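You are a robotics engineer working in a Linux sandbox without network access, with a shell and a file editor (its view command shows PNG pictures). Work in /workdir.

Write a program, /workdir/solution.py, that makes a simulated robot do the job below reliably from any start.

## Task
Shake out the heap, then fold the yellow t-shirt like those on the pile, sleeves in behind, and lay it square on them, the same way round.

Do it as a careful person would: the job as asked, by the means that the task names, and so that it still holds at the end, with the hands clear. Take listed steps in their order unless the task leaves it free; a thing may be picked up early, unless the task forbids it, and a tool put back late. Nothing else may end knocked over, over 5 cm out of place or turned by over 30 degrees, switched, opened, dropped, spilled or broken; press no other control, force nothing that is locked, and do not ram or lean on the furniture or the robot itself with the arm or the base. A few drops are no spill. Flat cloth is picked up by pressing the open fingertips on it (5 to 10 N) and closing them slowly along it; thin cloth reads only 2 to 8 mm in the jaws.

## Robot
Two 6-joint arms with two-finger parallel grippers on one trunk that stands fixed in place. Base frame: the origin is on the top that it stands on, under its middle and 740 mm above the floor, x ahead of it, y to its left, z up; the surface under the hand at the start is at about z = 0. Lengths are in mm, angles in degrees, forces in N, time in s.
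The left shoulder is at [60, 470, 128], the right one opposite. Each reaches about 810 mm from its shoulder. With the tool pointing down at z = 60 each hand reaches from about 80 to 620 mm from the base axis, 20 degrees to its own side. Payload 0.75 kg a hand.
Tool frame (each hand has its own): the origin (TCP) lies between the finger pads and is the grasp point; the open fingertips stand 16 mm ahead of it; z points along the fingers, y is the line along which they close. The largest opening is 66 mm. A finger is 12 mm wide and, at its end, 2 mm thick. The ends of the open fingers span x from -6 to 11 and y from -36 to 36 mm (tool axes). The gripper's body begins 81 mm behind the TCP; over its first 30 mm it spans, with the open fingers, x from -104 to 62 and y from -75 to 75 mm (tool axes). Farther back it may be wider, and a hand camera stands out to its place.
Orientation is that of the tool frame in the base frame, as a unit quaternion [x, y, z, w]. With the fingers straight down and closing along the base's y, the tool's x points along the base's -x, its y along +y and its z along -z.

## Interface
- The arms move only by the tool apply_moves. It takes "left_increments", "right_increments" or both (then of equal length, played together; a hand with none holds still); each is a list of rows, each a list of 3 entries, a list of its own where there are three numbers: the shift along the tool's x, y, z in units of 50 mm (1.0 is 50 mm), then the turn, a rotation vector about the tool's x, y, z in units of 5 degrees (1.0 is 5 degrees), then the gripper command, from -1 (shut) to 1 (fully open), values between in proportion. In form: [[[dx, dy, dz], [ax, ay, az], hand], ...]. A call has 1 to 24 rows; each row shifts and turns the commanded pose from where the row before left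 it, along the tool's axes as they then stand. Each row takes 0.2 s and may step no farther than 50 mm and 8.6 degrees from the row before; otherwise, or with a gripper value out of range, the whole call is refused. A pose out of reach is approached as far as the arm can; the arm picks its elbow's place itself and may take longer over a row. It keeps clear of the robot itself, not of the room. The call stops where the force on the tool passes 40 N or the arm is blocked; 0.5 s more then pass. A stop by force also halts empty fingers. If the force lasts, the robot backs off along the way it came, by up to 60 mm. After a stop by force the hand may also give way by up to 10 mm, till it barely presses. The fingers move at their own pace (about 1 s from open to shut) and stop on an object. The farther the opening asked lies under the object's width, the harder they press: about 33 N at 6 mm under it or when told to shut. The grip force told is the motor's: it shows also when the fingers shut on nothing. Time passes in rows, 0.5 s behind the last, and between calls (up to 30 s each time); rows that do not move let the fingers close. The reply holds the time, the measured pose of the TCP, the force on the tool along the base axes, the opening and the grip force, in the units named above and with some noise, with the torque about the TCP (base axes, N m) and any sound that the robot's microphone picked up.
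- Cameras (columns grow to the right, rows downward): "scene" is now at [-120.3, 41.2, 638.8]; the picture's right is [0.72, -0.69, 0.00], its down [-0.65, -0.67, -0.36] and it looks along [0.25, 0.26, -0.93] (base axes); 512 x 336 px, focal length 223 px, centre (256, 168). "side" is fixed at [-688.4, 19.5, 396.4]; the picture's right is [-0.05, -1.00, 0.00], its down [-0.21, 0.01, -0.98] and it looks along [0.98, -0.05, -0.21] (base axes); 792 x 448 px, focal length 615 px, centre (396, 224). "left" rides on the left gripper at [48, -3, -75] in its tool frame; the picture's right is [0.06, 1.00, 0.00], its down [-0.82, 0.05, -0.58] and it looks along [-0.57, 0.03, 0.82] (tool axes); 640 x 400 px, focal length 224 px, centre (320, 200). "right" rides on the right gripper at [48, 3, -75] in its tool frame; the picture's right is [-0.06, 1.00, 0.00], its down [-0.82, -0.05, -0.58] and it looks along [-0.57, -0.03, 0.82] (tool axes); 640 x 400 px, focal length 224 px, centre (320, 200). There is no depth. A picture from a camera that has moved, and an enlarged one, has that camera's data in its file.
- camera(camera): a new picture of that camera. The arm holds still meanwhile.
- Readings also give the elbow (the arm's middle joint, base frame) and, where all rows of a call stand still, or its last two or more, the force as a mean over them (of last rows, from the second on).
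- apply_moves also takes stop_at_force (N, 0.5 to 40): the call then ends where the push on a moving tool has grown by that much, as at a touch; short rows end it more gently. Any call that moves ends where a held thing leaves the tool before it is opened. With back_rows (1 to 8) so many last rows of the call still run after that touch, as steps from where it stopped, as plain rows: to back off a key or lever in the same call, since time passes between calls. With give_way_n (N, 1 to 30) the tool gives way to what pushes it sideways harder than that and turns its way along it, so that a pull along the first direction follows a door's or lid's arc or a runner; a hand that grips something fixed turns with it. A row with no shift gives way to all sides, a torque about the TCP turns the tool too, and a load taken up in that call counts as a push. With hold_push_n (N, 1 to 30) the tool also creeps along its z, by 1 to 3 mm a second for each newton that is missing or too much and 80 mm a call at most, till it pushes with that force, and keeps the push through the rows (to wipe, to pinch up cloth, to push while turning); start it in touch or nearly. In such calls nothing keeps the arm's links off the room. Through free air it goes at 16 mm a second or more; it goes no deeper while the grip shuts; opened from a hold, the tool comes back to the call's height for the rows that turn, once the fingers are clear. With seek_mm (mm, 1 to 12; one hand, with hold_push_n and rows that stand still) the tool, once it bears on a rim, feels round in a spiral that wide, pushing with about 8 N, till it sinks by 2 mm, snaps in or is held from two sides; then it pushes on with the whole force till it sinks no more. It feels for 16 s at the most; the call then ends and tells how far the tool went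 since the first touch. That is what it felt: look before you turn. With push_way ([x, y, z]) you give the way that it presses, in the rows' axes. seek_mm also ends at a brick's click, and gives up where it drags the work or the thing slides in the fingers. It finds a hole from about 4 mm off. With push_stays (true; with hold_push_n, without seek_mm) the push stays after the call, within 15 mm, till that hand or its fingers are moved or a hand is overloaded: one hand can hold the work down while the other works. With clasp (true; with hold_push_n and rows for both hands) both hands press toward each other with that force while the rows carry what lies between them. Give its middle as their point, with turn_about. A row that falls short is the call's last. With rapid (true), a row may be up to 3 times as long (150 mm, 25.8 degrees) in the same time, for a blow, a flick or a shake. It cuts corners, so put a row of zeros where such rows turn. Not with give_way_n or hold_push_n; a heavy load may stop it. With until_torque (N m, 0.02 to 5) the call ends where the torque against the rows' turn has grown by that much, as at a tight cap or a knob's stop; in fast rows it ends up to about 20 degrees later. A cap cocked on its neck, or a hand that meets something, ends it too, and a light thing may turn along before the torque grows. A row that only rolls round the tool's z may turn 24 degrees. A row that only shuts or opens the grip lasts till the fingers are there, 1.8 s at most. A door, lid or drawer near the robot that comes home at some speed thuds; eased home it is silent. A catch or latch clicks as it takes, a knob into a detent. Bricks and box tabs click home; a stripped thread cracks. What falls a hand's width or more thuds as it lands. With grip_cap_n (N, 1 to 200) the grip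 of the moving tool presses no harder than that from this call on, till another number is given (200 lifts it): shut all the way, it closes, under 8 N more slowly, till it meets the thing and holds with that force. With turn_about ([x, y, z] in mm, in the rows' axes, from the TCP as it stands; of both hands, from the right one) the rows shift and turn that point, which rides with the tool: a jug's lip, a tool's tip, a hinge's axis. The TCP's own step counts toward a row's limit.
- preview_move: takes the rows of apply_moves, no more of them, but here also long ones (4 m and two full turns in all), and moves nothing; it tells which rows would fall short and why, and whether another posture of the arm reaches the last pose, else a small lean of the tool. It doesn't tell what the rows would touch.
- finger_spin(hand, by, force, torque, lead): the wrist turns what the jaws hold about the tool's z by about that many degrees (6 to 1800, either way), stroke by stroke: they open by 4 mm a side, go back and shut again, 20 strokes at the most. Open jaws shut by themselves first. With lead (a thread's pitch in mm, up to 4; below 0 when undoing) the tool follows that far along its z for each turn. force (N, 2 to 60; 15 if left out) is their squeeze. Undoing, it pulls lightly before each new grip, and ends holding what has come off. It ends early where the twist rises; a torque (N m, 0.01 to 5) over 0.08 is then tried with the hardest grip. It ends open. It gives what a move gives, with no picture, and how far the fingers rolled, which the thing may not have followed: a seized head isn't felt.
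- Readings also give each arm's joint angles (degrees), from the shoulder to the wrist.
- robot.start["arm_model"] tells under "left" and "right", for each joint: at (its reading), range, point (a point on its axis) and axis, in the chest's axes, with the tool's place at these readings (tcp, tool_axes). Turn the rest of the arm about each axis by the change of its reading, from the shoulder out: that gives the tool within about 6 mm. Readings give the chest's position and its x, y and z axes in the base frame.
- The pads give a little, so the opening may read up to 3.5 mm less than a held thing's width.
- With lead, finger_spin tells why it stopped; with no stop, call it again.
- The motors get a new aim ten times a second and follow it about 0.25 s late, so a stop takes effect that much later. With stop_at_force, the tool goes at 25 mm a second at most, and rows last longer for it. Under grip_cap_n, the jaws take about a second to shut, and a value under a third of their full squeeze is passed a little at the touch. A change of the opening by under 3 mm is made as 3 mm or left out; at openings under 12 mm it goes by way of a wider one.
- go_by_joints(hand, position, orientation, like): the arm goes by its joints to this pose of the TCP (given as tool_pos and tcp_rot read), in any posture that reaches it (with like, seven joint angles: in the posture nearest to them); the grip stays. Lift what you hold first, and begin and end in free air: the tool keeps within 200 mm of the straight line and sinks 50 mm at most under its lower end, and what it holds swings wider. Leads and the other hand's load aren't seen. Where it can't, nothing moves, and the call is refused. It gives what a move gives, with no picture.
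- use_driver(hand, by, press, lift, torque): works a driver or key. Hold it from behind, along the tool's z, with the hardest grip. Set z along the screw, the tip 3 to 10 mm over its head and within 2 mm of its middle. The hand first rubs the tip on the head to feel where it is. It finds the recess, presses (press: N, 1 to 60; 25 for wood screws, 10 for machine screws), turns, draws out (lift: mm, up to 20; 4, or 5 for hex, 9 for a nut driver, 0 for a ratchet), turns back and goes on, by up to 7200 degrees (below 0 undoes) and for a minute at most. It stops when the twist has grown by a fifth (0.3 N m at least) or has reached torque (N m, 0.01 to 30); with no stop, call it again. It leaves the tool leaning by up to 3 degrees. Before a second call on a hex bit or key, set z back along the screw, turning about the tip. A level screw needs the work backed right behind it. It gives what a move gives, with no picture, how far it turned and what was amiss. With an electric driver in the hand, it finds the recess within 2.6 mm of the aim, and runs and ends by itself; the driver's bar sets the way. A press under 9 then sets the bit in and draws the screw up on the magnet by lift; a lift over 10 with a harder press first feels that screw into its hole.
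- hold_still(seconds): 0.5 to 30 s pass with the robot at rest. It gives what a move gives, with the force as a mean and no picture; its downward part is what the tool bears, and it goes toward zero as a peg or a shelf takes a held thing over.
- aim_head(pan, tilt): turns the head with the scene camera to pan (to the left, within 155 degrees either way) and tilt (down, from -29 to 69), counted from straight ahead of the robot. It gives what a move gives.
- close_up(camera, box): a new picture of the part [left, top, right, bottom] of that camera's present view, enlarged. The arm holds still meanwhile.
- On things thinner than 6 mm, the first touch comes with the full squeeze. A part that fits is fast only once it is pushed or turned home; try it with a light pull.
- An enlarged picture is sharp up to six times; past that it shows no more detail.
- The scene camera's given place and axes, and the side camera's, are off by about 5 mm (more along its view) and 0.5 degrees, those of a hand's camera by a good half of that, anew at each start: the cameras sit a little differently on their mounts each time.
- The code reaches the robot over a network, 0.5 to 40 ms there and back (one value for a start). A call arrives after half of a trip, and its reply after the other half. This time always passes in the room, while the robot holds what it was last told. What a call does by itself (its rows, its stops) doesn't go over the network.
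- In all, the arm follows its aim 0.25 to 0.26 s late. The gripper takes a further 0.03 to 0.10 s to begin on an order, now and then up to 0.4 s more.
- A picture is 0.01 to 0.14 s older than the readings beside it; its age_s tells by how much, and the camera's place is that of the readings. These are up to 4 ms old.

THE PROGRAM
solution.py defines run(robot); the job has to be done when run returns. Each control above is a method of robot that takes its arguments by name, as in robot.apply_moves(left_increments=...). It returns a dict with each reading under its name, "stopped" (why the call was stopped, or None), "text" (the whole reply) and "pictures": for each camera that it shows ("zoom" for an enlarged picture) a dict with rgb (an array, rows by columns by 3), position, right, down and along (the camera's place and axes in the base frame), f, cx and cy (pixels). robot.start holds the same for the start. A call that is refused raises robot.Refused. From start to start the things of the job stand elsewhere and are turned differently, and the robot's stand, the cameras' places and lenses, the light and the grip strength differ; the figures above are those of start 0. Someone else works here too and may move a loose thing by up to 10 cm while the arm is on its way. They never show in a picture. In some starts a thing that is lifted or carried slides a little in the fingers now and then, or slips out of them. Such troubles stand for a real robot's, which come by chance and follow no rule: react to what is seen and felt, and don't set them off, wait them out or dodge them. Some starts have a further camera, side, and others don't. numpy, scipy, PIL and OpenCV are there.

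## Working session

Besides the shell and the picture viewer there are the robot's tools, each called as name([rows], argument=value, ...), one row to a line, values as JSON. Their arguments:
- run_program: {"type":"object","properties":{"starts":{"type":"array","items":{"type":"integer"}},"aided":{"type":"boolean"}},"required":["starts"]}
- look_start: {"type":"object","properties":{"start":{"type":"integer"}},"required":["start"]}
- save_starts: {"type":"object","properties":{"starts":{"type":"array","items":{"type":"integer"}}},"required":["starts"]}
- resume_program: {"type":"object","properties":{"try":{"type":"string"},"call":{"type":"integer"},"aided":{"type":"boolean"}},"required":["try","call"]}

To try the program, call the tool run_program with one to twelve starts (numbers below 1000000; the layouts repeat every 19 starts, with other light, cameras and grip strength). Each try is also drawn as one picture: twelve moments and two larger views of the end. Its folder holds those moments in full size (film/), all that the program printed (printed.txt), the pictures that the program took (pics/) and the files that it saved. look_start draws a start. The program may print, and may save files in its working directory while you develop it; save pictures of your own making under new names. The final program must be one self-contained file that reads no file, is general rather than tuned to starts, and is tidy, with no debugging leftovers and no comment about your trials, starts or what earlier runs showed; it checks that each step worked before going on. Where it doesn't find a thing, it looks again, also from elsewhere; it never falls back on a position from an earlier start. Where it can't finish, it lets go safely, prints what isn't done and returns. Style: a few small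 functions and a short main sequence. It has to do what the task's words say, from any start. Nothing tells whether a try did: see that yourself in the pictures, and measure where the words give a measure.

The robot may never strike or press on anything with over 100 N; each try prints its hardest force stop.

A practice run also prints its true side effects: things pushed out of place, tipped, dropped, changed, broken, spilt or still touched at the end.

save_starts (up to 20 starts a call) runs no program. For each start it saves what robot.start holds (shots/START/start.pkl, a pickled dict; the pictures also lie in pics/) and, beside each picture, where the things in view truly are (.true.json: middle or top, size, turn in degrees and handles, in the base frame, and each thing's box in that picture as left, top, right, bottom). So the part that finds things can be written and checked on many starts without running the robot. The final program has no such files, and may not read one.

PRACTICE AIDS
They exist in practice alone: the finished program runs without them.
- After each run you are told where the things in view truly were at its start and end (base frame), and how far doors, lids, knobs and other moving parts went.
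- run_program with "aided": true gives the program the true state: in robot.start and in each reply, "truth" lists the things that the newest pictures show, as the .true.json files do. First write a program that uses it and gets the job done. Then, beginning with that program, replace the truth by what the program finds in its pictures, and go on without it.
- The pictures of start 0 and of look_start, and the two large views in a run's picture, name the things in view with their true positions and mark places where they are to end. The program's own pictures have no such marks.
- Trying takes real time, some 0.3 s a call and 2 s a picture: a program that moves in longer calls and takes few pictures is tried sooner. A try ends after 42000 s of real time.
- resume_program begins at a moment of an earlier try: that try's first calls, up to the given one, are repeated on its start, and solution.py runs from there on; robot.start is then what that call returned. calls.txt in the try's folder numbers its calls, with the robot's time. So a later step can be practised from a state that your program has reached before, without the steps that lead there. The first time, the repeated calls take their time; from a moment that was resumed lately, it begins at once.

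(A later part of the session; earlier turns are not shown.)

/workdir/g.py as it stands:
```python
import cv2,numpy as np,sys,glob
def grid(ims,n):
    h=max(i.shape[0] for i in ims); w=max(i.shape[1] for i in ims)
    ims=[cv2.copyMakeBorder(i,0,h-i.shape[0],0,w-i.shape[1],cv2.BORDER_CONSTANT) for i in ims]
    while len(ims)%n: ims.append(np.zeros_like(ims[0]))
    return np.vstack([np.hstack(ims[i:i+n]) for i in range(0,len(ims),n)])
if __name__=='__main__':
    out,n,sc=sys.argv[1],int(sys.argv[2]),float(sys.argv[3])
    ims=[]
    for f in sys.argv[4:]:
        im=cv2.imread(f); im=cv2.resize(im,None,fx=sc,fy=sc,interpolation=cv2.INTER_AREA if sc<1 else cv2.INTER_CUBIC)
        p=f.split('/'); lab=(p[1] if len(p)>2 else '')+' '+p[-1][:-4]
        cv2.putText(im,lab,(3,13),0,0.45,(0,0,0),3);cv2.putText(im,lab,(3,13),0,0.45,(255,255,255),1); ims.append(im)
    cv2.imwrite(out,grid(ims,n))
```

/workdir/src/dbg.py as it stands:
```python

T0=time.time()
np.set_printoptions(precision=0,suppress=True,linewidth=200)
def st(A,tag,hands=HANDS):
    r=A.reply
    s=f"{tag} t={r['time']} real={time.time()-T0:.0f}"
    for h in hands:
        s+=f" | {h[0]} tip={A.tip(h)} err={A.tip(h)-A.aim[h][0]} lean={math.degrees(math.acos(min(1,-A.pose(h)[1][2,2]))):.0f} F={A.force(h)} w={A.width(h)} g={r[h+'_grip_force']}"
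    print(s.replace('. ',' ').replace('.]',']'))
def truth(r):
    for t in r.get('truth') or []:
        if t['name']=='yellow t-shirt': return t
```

```bash
cd /workdir; ls; cat b.sh m.sh; ls runs; ls runs/012_start1
```

```text
__pycache__
b.sh
cam.py
e.py
e005.py
e007.py
e010.py
e011.py
g.py
log.txt
m.sh
mk
mock.py
pics
runs
sh.py
shots
solution.py
src
start0
v
cat src/a_motion.py src/b_vision.py src/dbg.py src/x_common.py e.py | sed 's/^def run(robot):/def run(robot):\n    import sys,traceback\n    out=sys.stdout; sys.stdout=open("log.txt","w")\n    try: main(robot)\n    except Exception: traceback.print_exc(file=sys.stdout); print(traceback.format_exc()[-150:],file=out)\n    finally: sys.stdout.close(); sys.stdout=out\ndef main(robot):/' > solution.py
sh b.sh; ls *.png >/dev/null 2>&1 && rm *.png; timeout 200 python3 mock.py "$@"; rm -f *.png; cut -c1-220 log.txt | grep -v '\[\[\['
002_start0
003_start0
004_start0
004_start1
004_start11
004_start4
005_start0
005_start1
005_start11
005_start17
005_start2
005_start3
005_start4
005_start5
005_start6
005_start7
005_start8
005_start9
006_start1
007_start0
007_start1
007_start11
007_start17
007_start18
007_start2
007_start3
007_start4
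007_start5
007_start6
007_start7
007_start8
008_start1
009_start1
010_start1
011_start1
012_start1
calls.txt
end_side.png
end_top.png
film
film.png
lay1.png
lay2.png
lay3.png
log.txt
mh_left.png
mh_right.png
mh_scene.png
mh_side.png
mh_z.png
pics
printed.txt
r0_left.png
r0_right.png
r1_left.png
r1_right.png
solution.py
strip_side.png
u1_side.png
```

View /workdir/v/b.png

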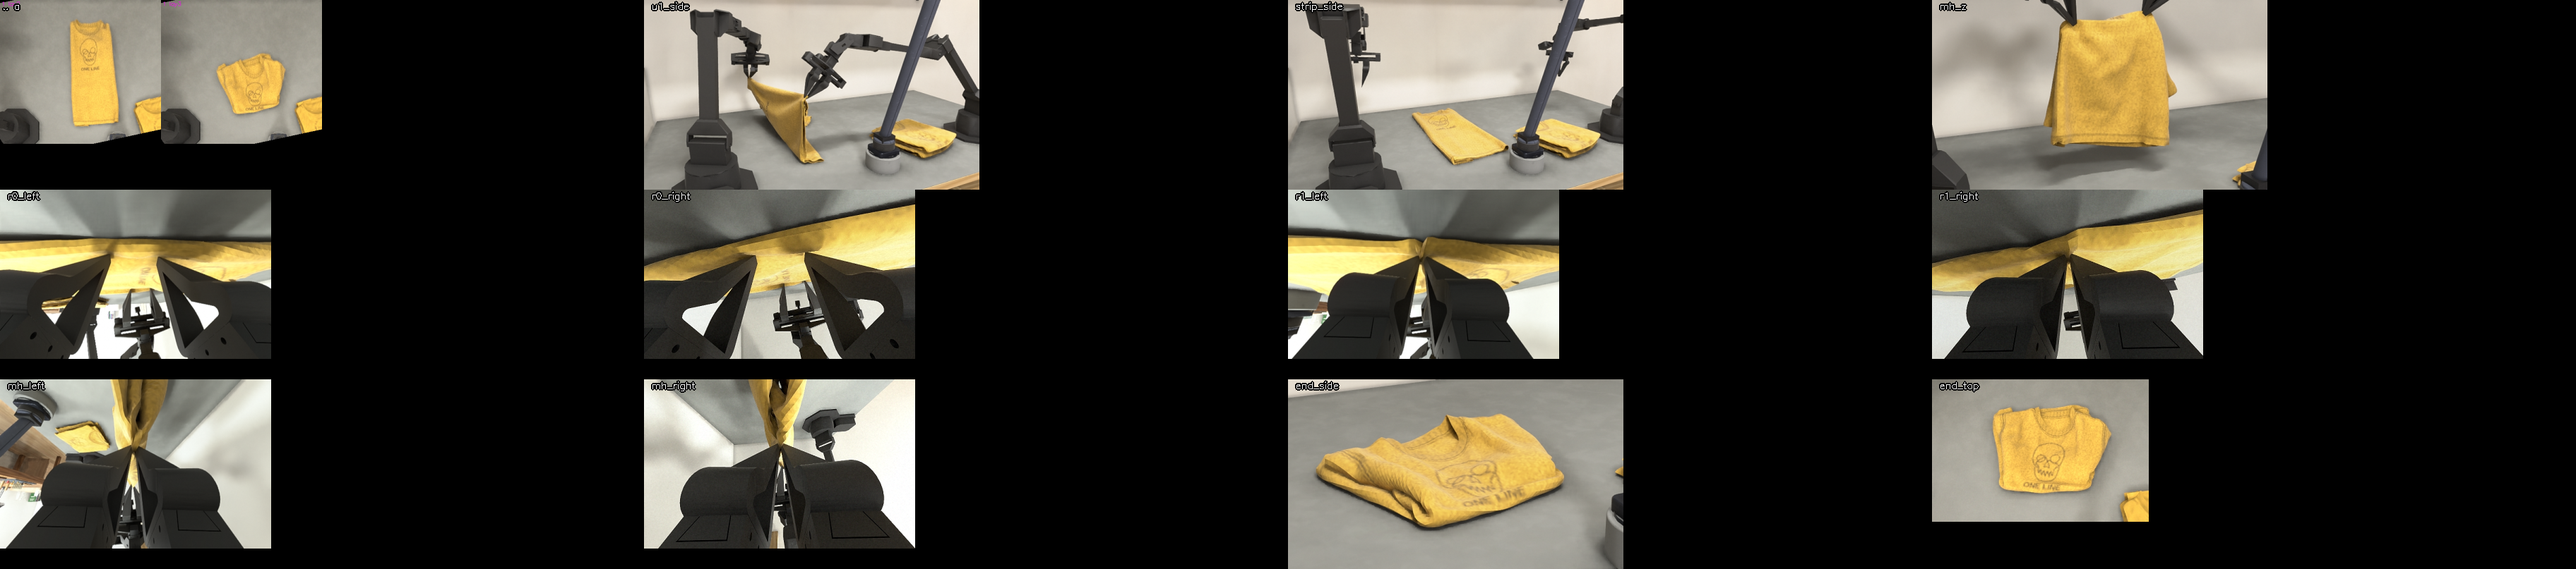

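```bash
cd /workdir; cat src/a_motion.py src/b_vision.py src/dbg.py src/x_common.py
```

```text
import math
import time

import cv2
import numpy as np
from scipy import ndimage
from scipy.spatial.transform import Rotation

HANDS = ("left", "right")
SHOULDER = {"left": np.array([60.0, 470.0, 128.0]), "right": np.array([60.0, -470.0, 128.0])}
UPPER_ARM, FOREARM, WRIST_TO_TIP, TCP_TO_TIP = 305.9, 300.0, 216.0, 16.0
# Balls round the gripper: x, y, z in tool axes from the fingertips, and radius.
GRIPPER = np.array([[-5, 0, -55, 28], [-8, 48, -108, 30], [-8, -48, -108, 30], [-60, 0, -122, 22], [-97, 0, -118, 26],
                    [45, 0, -93, 16], [-10, 0, -160, 36], [0, 0, -216, 45]], float)
# Bounds of the free room over the table.
SIDE_WALL, BACK_WALL, SHELF_FRONT, SHELF_UNDERSIDE = 572.0, 675.0, 370.0, 640.0
UP = np.array([0.0, 0.0, 1.0])
OPEN, SHUT = 1.0, -1.0


def unit(v):
    v = np.asarray(v, float)
    return v / max(np.linalg.norm(v), 1e-9)


def heading(v):
    return math.degrees(math.atan2(v[1], v[0]))


def toward(angle):
    return np.array([math.cos(math.radians(angle)), math.sin(math.radians(angle))])


def wrap(angle, period=360.0):
    return (angle + period / 2) % period - period / 2


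def at(xy, z):
    return np.array([xy[0], xy[1], z], float)


def tool_axes(yaw, lean=0.0):
    """Fingers down, then leaning toward the heading `yaw`; they close across that heading."""
    return Rotation.from_euler("ZY", [yaw, 180.0 - lean], degrees=True).as_matrix()


def turned(axes, about, angle):
    return Rotation.from_rotvec(unit(about) * angle, degrees=True).as_matrix() @ axes


def outward(hand, point):
    return heading(np.asarray(point)[:2] - SHOULDER[hand][:2])


def possible(hand, tip, axes, other=None):
    """For each of several tool axes: whether the arm reaches the tip with them, clear of the room and the mast."""
    wrist = tip - WRIST_TO_TIP * axes[:, :, 2]
    w = wrist - SHOULDER[hand]
    far = np.linalg.norm(w, axis=1)
    good = (far > 150) & (far < UPPER_ARM + FOREARM - 10)
    far = np.clip(far, 150, UPPER_ARM + FOREARM - 10)
    waist, rise = np.arctan2(w[:, 1], w[:, 0]), np.arctan2(w[:, 2], np.hypot(w[:, 0], w[:, 1]))
    shoulder = math.radians(78.75) - rise - np.arccos((UPPER_ARM**2 + far**2 - FOREARM**2) / (2 * UPPER_ARM * far))
    slope = rise - np.arccos((FOREARM**2 + far**2 - UPPER_ARM**2) / (2 * FOREARM * far))
    forearm = np.stack([np.cos(slope) * np.cos(waist), np.cos(slope) * np.sin(waist), np.sin(slope)], 1)
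    across = np.stack([-np.sin(waist), np.cos(waist), 0 * waist], 1)
    m = np.stack([np.cross(across, forearm), across, forearm], 1) @ axes
    twist = wrap(np.arctan2(m[:, 1, 2], m[:, 0, 2]), math.pi)
    bend = np.degrees(np.arctan2(m[:, 0, 2] * np.cos(twist) + m[:, 1, 2] * np.sin(twist), m[:, 2, 2]))
    good &= (shoulder < math.radians(68)) & (abs(twist) < 1.3) & (bend > -100) & (bend < 120) & (np.hypot(w[:, 0], w[:, 1]) > 110)
    good &= SHOULDER[hand][1] - (20 - 300 * np.sin(shoulder)) * np.sin(waist) + 50 * np.cos(waist) < SIDE_WALL
    balls = [(tip + axes @ ball[:3], ball[3]) for ball in GRIPPER]
    if other is not None and np.linalg.norm(other[0] - tip) < 330:
        theirs = other[0] + GRIPPER[:, :3] @ other[1].T
        for centre, radius in balls:
            good &= (np.linalg.norm(centre[:, None] - theirs, axis=2) > radius + GRIPPER[:, 3] + 12).all(1)
    balls += [(wrist - back * forearm, 35) for back in (50, 100, 150, 200)]
    for centre, radius in balls:
        x, y, z = centre.T
        good &= (z > radius + 8 + min(tip[2], 0)) & (x + radius < BACK_WALL) & (y + radius < SIDE_WALL)
        good &= (x + radius < SHELF_FRONT) | (z + radius < SHELF_UNDERSIDE)
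        good &= np.hypot(x + 0.15 * (z - 70), y) > radius + 35
    return good


TILTS = Rotation.from_rotvec([at(toward(way) * tilt, 0) for tilt in range(0, 112, 3)
                              for way in np.linspace(0, 360, min(1 + 2 * tilt, 48), endpoint=False)], degrees=True).as_matrix()


def within_reach(hand, tip, axes, other=None):
    """The tool axes, tilted as little as the arm needs to bring the fingertips there."""
    for tilts in np.split(TILTS, [1, 250]):
        good = possible(hand, tip, axes @ tilts, other)
        if good.any():
            return axes @ tilts[np.argmax(good)]
    print("  !! no posture", hand, tip)
    return axes


def between(start, end, count):
    """`count` even steps from one (tip, axes) to another."""
    turn = Rotation.from_matrix(start[1].T @ end[1]).as_rotvec()
    return [(start[0] + (end[0] - start[0]) * k / count, start[1] @ Rotation.from_rotvec(turn * k / count).as_matrix())
            for k in range(1, count + 1)]


def increment(start, end):
    """The shift of the TCP and the turn from one (tip, axes) to another, in the first one's axes."""
    shift = end[0] - start[0] - TCP_TO_TIP * (end[1] - start[1])[:, 2]
    return start[1].T @ shift, Rotation.from_matrix(start[1].T @ end[1]).as_rotvec(degrees=True)


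def rows_needed(start, end, step, turn):
    shift, spin = increment(start, end)
    return max(1, math.ceil(np.linalg.norm(shift) / step), math.ceil(np.linalg.norm(spin) / turn))


class Arms:
    """Collects a path for the fingertips of both hands, in the base frame, and runs it."""

    def __init__(self, robot):
        self.robot = robot
        self.reply = robot.start
        self.grip = {h: OPEN if self.width(h) > 20 else SHUT for h in HANDS}
        self.aim = {h: self.pose(h) for h in HANDS}
        self.axes = {h: self.aim[h][1] for h in HANDS}
        self.rows = []

    def pose(self, hand):
        axes = Rotation.from_quat(self.reply[hand + "_tcp_rot"]).as_matrix()
        return self.reply[hand + "_tool_pos"] + TCP_TO_TIP * axes[:, 2], axes

    def tip(self, hand):
        return self.pose(hand)[0]

    def width(self, hand):
        return self.reply[hand + "_width"]

    def force(self, hand):
        return np.array(self.reply[hand + "_wrist_force"], float)

    def jump(self, hand, tip, axes):
        """Sends a hand to an absolute pose, from which later rows count."""
        self.reply = self.robot.go_by_joints(hand=hand, position=(tip - TCP_TO_TIP * axes[:, 2]).tolist(),
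                                             orientation=Rotation.from_matrix(axes).as_quat().tolist())
        self.aim[hand] = self.pose(hand) if self.reply["stopped"] else (tip, axes)
        self.axes[hand] = axes

    def postures(self, poses):
        """The poses, tilted as far as needed; the right hand makes room for the left."""
        found = {}
        for hand in sorted(poses):
            tip, axes = poses[hand]
            found[hand] = tip, within_reach(hand, tip, axes, found.get("left"))
        return found

    def to(self, tips, axes=None, step=45.0):
        """Adds a straight leg of `step` mm a row. The hands keep their wished axes where they can."""
        self.axes.update(axes or {})
        limit = (49.5, 8.5) if step < 50 else (148.0, 25.0)
        goals = self.postures({h: (np.array(p, float), self.axes[h]) for h, p in tips.items()})
        count = max(rows_needed(self.aim[h], goals[h], step, 0.93 * limit[1]) for h in goals)
        for poses in zip(*(between(self.aim[h], goals[h], count) for h in goals)):
            poses = self.postures(dict(zip(goals, poses)))
            parts = max(rows_needed(self.aim[h], poses[h], *limit) for h in goals)
            for part in zip(*(between(self.aim[h], poses[h], parts) for h in goals)):
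                self.add(dict(zip(goals, part)))
        return self

    def add(self, poses):
        new = {**self.aim, **poses}
        self.rows.append({h: (*increment(self.aim[h], new[h]), self.grip[h], h in poses) for h in HANDS})
        self.aim = new

    def nudge(self, shifts):
        """Adds one short row without any turn."""
        self.add({h: (self.aim[h][0] + shift, self.aim[h][1]) for h, shift in shifts.items()})

    def by(self, hands, shift, step=45.0):
        return self.to({h: self.aim[h][0] + shift for h in hands}, step=step)

    def run(self):
        """Runs the legs collected; tells why it stopped early, if it did."""
        rows, self.rows = self.rows, []
        for first in range(0, len(rows), 24):
            call = rows[first:first + 24]
            hands = [h for h in HANDS if any(row[h][3] for row in call)]
            rapid = any(np.linalg.norm(row[h][0]) > 49.6 or np.linalg.norm(row[h][1]) > 8.55 for row in call for h in hands)
            self.reply = self.robot.apply_moves(rapid=rapid, **{
                h + "_increments": [[(row[h][0] / 50).tolist(), (row[h][1] / 5).tolist(), row[h][2]] for row in call] for h in hands})
            if self.reply["stopped"]:
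                print("STOP", self.reply["stopped"])
                self.aim = {h: self.pose(h) if any(row[h][3] for row in rows[first:]) else self.aim[h] for h in HANDS}
                return self.reply["stopped"]
        return None


CELL = 2.0
GRID = np.stack(np.meshgrid(np.arange(740, -80, -CELL), np.arange(620, -560, -CELL), indexing="ij"), -1)


def project(picture, points):
    d = np.asarray(points, float) - picture["position"]
    depth = np.maximum(d @ picture["along"], 1.0)
    return np.stack([picture["cx"] + picture["f"] * (d @ picture["right"]) / depth,
                     picture["cy"] + picture["f"] * (d @ picture["down"]) / depth], -1)


def rays(picture, pixels):
    u, v = np.asarray(pixels, float).T
    return (picture["along"] + np.multiply.outer((u - picture["cx"]) / picture["f"], picture["right"])
            + np.multiply.outer((v - picture["cy"]) / picture["f"], picture["down"]))


def from_above(pictures, z):
    """The pictures drawn on the level plane at height z; later ones cover earlier ones."""
    points = np.dstack([GRID, np.full(GRID.shape[:2], float(z))])
    plan = np.zeros(points.shape, np.uint8)
    for picture in pictures:
        uv = (project(picture, points) - 0.5).astype(np.float32)
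        cv2.remap(picture["rgb"], uv, None, cv2.INTER_LINEAR, plan, cv2.BORDER_TRANSPARENT)
    return plan


def yellowness(rgb):
    rgb = cv2.GaussianBlur(rgb.astype(np.float32), (0, 0), 0.8)
    warm = (rgb[..., 0] + rgb[..., 1]) / 2
    return (warm - rgb[..., 2]) / np.maximum(warm, 90.0)


def yellow(rgb, table):
    return ndimage.binary_opening(yellowness(rgb) > 0.29 + 0.6 * table, iterations=1)


def blobs(mask, least=2500.0):
    labels, count = ndimage.label(mask)
    found = [labels == k for k in range(1, count + 1)]
    return sorted((b for b in found if b.sum() * CELL**2 >= least), key=lambda b: -b.sum())

T0=time.time()
np.set_printoptions(precision=0,suppress=True,linewidth=200)
def st(A,tag,hands=HANDS):
    r=A.reply
    s=f"{tag} t={r['time']} real={time.time()-T0:.0f}"
    for h in hands:
        s+=f" | {h[0]} tip={A.tip(h)} err={A.tip(h)-A.aim[h][0]} lean={math.degrees(math.acos(min(1,-A.pose(h)[1][2,2]))):.0f} F={A.force(h)} w={A.width(h)} g={r[h+'_grip_force']}"
    print(s.replace('. ',' ').replace('.]',']'))
def truth(r):
    for t in r.get('truth') or []:
        if t['name']=='yellow t-shirt': return t
def shot(robot,tag,cams=('scene',)):
    t=None
    for c in cams:
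        r=robot.camera(camera=c); t=truth(r) or t
        if c!='scene' or len(cams)>1: cv2.imwrite(f'{tag}_{c}.png',r['pictures'][c]['rgb'][...,::-1])
    print(tag, t and [t[k] for k in ('own_corners','neck','lies_open','top_z')]); return t
def zoom(robot,pts,cam='scene'):
    pic=robot.camera(camera=cam)['pictures'][cam]
    uv=project(pic,np.array(pts,float)); h,w=pic['rgb'].shape[:2]
    lo=np.maximum(uv.min(0),0); hi=np.minimum(uv.max(0),[w,h])
    return robot.close_up(camera=cam,box=[int(v) for v in (*lo,*hi)])['pictures']['zoom']
def zbox(robot,x0,x1,y0,y1,cam='scene',z=0,name=None):
    p=zoom(robot,[(x,y,zz) for x in (x0,x1) for y in (y0,y1) for zz in (0,z)],cam)
    if name: cv2.imwrite(name+'.png',p['rgb'][...,::-1])
    return p
def down_axes(h,p,closing,zs=(-10,70)):
    """tool axes with y level along `closing` (heading), leaning about y as needed; turns toward the natural direction when needed"""
    yaw=outward(h,p); want=wrap(closing-90-yaw,180)
    for frac in (1,.75,.5,.25,0):
        Rs=np.array([tool_axes(yaw+want*frac,l) for l in (0,5,-5,10,-10,15,-15,20,-20,25,30,35,40,45)+((50,55) if not frac else ())])
        ok=np.all([possible(h,at(p,z),Rs) for z in zs],0)
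        if ok.any():
            if frac<1: print('   axes',h,'frac',frac)
            return Rs[np.argmax(ok)]
    print('  !! no pinch axes'); return Rs[0]
def stiff(h,p): return min(1.6,2.7e5/np.sum((np.array(p[:2])-SHOULDER[h][:2])**2))
def pinch(A,spots,opening=0.2,push=10,R=None,pics=None,z=1):
    R=R or {h:down_axes(h,p,c) for h,(p,c) in spots.items()}
    for h in spots: A.grip[h]=opening
    for dz in (70,27,9,0): A.to({h:at(p,z+dz) for h,(p,c) in spots.items()},R)
    A.run(); st(A,'down',spots)
    if pics: shot(A.robot,pics+'0',list(spots))
    d={h:np.clip((push-A.force(h)[2])/stiff(h,p),-6,12)+(3 if A.force(h)[2]<6 else 0) for h,(p,c) in spots.items()}
    A.nudge({h:-UP*d[h] for h in spots})
    for h in spots: A.grip[h]=SHUT
    for dz in (-1.1,-1.1,-1.1,1.1): A.nudge({h:UP*dz for h in spots})
    if A.run():
        for dz in (-3,-1.1,-1.1,1.1): A.nudge({h:UP*dz for h in spots})
        A.run()
    st(A,'pinch',spots)
    if pics: shot(A.robot,pics+'1',list(spots))
    return all(A.width(h)>0.6 for h in spots)
def release(A,hands,opening=0.0):
    for h in hands: A.grip[h]=opening
    for d in (1.1,1.1,1.1,4,20): A.nudge({h:-d*A.aim[h][1][:,2] for h in hands})
    A.by(hands,UP*45)
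PARK={'left':np.array([350,440,215.]),'right':np.array([330,-400,185.])}
def natural(tips,lean=0): return {h:tool_axes(outward(h,p),lean) for h,p in tips.items()}
def park(A,hands=HANDS):
    T={h:PARK[h] for h in hands}; A.to(T,natural(T)).run()
def pair(c,th,z,D):
    """left hand at the +th end"""
    v=toward(th); c=np.array(c,float)
    return {'left':at(c+v*D/2,z),'right':at(c-v*D/2,z)}
def shake(A,hands,amp=70,n=2):
    for k in range(n): A.by(hands,-UP*amp,140).by(hands,UP*amp,140)
def sync(A,dz=3):
    for h in HANDS: A.jump(h,A.tip(h)+UP*dz,A.pose(h)[1])
def plan(robot,name,box=(60,680,-160,520),z=4):
    zp=zbox(robot,*box); pl=from_above([zp],z); cv2.imwrite(name+'.png',pl[...,::-1]); shot(robot,name); return pl
def corner(P,d,inset=20):
    k=P[np.argmax(P@d)]
    near=P[np.linalg.norm(P-k,axis=1)<50]; inw=unit(near.mean(0)-k)
    return k+inw*inset,heading(inw)+90
def pile_of(robot): return np.array([97.,-203]),17
def cloth(robot,name,**k):
    pl=plan(robot,name,**k); c,a=pile_of(robot)
    pile=(abs((GRID-c-[18,-8])@toward(a))<150)&(abs((GRID-c-[18,-8])@toward(a+90))<135)
    return GRID[blobs(yellow(pl,0.1)&~pile)[0]]
def span(A): return np.linalg.norm(A.tip('left')-A.tip('right'))
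```

```bash
cd /workdir; python3 g.py v/b.png 3 1.0 runs/012_start1/end_top.png runs/012_start1/end_side.png runs/012_start1/mh_z.png; cat e.py; cat runs/012_start1/log.txt | cut -c1-260
```

```text
def run(robot):
    A=Arms(robot); sync(A)
    P=cloth(robot,'lay1')
    B=P[(P[:,0]>150)&(P[:,0]<300)]; y=B[:,1].mean()-102
    top=P[abs(P[:,1]-y)<6][:,0].max(); hem=P[abs(P[:,1]-y)<6][:,0].min(); print('y',y,'top',top,'hem',hem)
    pinch(A,{'left':((top-16,y-3),90),'right':((hem+12,y+3),90)})
    D=span(A)+6
    def side(yl,yr,z): return {'left':np.array([110+math.sqrt(D*D-(yl-yr)**2),yl,z]),'right':np.array([110,yr,z+8.])}
    A.by(HANDS,UP*60).to(side(60,40,375)).to(side(60+244,20+192,205),step=30).run(); st(A,'U1'); shot(robot,'u1',('side',))
    A.to(side(60+130,20+110,175),step=30).to(side(90,50,70),step=30).to(side(60,20,12),step=25).run(); st(A,'U2')
    release(A,HANDS,-0.3); park(A)
    P=cloth(robot,'lay2'); shot(robot,'strip',('side',))
    a=5; u,v=toward(a),toward(a+90); S,T=P@u,P@v
    top=np.percentile(S,99.5); hem=np.percentile(S,1); s=(top+hem)/2; Q=T[abs(S-s)<10]; print(top,hem,s,Q.min(),Q.max())
    print('widths',[np.ptp(T[abs(S-k)<5]).round() for k in np.linspace(hem+15,top-40,7)])
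    R={'left':tool_axes(a-90,35),'right':tool_axes(a+90,35)}
    pinch(A,{'left':(s*u+(Q.max()-35)*v,a),'right':(s*u+(Q.min()+35)*v,a)},R=R,pics='r',z=3,opening=0.5)
    D=span(A)+6; m=s*u+(Q.min()+Q.max())/2*v
    A.by(HANDS,UP*60).to(pair(m,a+90,320,D)).run(); st(A,'mid hang'); shot(robot,'mh',('side','scene','left','right'))
    zbox(robot,300,400,-30,290,z=340,cam='side',name='mh_z')
    A.to(pair(m+u*90,a+90,280,D)).to(pair(m-u*150,a+90,30,D),step=30).to(pair(m-u*180,a+90,16,D),step=20).run(); st(A,'on table')
    release(A,HANDS,-0.3); park(A)
    P=cloth(robot,'lay3'); c=P.mean(0)
    zbox(robot,c[0]-170,c[0]+170,c[1]-170,c[1]+170,z=30,name='end_top'); zbox(robot,c[0]-170,c[0]+170,c[1]-170,c[1]+170,z=50,cam='side',name='end_side')
lay1 [[[87.0, 290.0, 3.0], [87.0, -51.0, 6.0], [432.0, -75.0, 1.0], [462.0, 290.0, 1.0]], [561.0, 110.0, 2.0], 0.93, 27.0]
y 20.081272911629355 top 564.0 hem 88.0
down t=81.4 real=406 | l tip=[548  18   2] err=[-0  1  1] lean=35 F=[ 2 -2  6] w=39.0 g=0.1 | r tip=[101  23   1] err=[ 1 -0  0] lean=0 F=[1 4 9] w=39.7 g=0.0
pinch t=83.1 real=443 | l tip=[550  14   1] err=[ 2 -3  8] lean=36 F=[ 0 -3 13] w=3.7 g=11.5 | r tip=[100  25   1] err=[0 2 3] lean=0 F=[ 0 -0 12] w=4.8 g=6.1
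U1 t=87.9 real=533 | l tip=[557 301 182] err=[  0  -3 -23] lean=33 F=[12 -8  3] w=3.4 g=10.0 | r tip=[114 209 199] err=[  4  -3 -14] lean=40 F=[ -2 -20  -6] w=4.3 g=4.6
u1 [[[86.0, 151.0, 2.0], [109.0, 199.0, 151.0], [486.0, 237.0, 45.0], [448.0, 64.0, 1.0]], [568.0, 271.0, 94.0], 0.37, 211.0]
U2 t=90.9 real=591 | l tip=[561  65   5] err=[-3  5 -7] lean=34 F=[-11  13   4] w=3.5 g=10.3 | r tip=[110  17   4] err=[ -0  -3 -16] lean=2 F=[ 2 15  0] w=4.3 g=4.5
lay2 [[[82.0, 134.0, 2.0], [103.0, 45.0, 1.0], [482.0, 133.0, 6.0], [448.0, 64.0, 1.0]], [563.0, 137.0, 2.0], 0.53, 30.0]
strip [[[82.0, 134.0, 2.0], [103.0, 45.0, 1.0], [482.0, 133.0, 6.0], [448.0, 64.0, 1.0]], [563.0, 137.0, 2.0], 0.53, 30.0]
586.6746094791656 105.69511909932895 346.1848642892473 -11.352824997561747 195.43208617879569
widths [np.float64(213.0), np.float64(219.0), np.float64(215.0), np.float64(207.0), np.float64(202.0), np.float64(197.0), np.float64(187.0)]
down t=98.9 real=666 | l tip=[335 187  15] err=[ 4 -3 12] lean=36 F=[-1  5 21] w=49.8 g=0.9 | r tip=[344  52   2] err=[ 2 -2 -1] lean=35 F=[1 3 6] w=49.3 g=0.1
r0 [[[83.0, 135.0, 2.0], [104.0, 45.0, 1.0], [481.0, 133.0, 6.0], [447.0, 64.0, 1.0]], [563.0, 135.0, 2.0], 0.53, 27.0]
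pinch t=100.5 real=703 | l tip=[330 186  13] err=[-1 -4  7] lean=36 F=[-2 -1 13] w=4.6 g=9.2 | r tip=[348  54   0] err=[ 5 -0  5] lean=35 F=[ 1 -1  8] w=2.9 g=3.6
r1 [[[98.0, 150.0, 2.0], [106.0, 45.0, 2.0], [474.0, 132.0, 6.0], [442.0, 62.0, 1.0]], [553.0, 129.0, 2.0], 0.51, 27.0]
mid hang t=103.0 real=741 | l tip=[331 190 308] err=[  1  -1 -12] lean=34 F=[-3  2 -6] w=3.7 g=6.7 | r tip=[345  52 308] err=[  2   0 -12] lean=39 F=[-12 -16 -13] w=1.9 g=33.2
mh [[[320.0, 222.0, 68.0], [290.0, 13.0, 53.0], [330.0, 55.0, 123.0], [324.0, 169.0, 98.0]], [355.0, 101.0, 85.0], 0.13, 324.0]
on table t=107.5 real=807 | l tip=[153 174  18] err=[ 2 -2  2] lean=35 F=[ 2 -1  2] w=3.8 g=6.7 | r tip=[166  35  14] err=[ 3 -1 -2] lean=35 F=[1 2 3] w=1.9 g=33.1
lay3 [[[366.0, 247.0, 17.0], [388.0, 37.0, 8.0], [345.0, 62.0, 16.0], [353.0, 188.0, 7.0]], [379.0, 130.0, 12.0], 0.35, 44.0]
```

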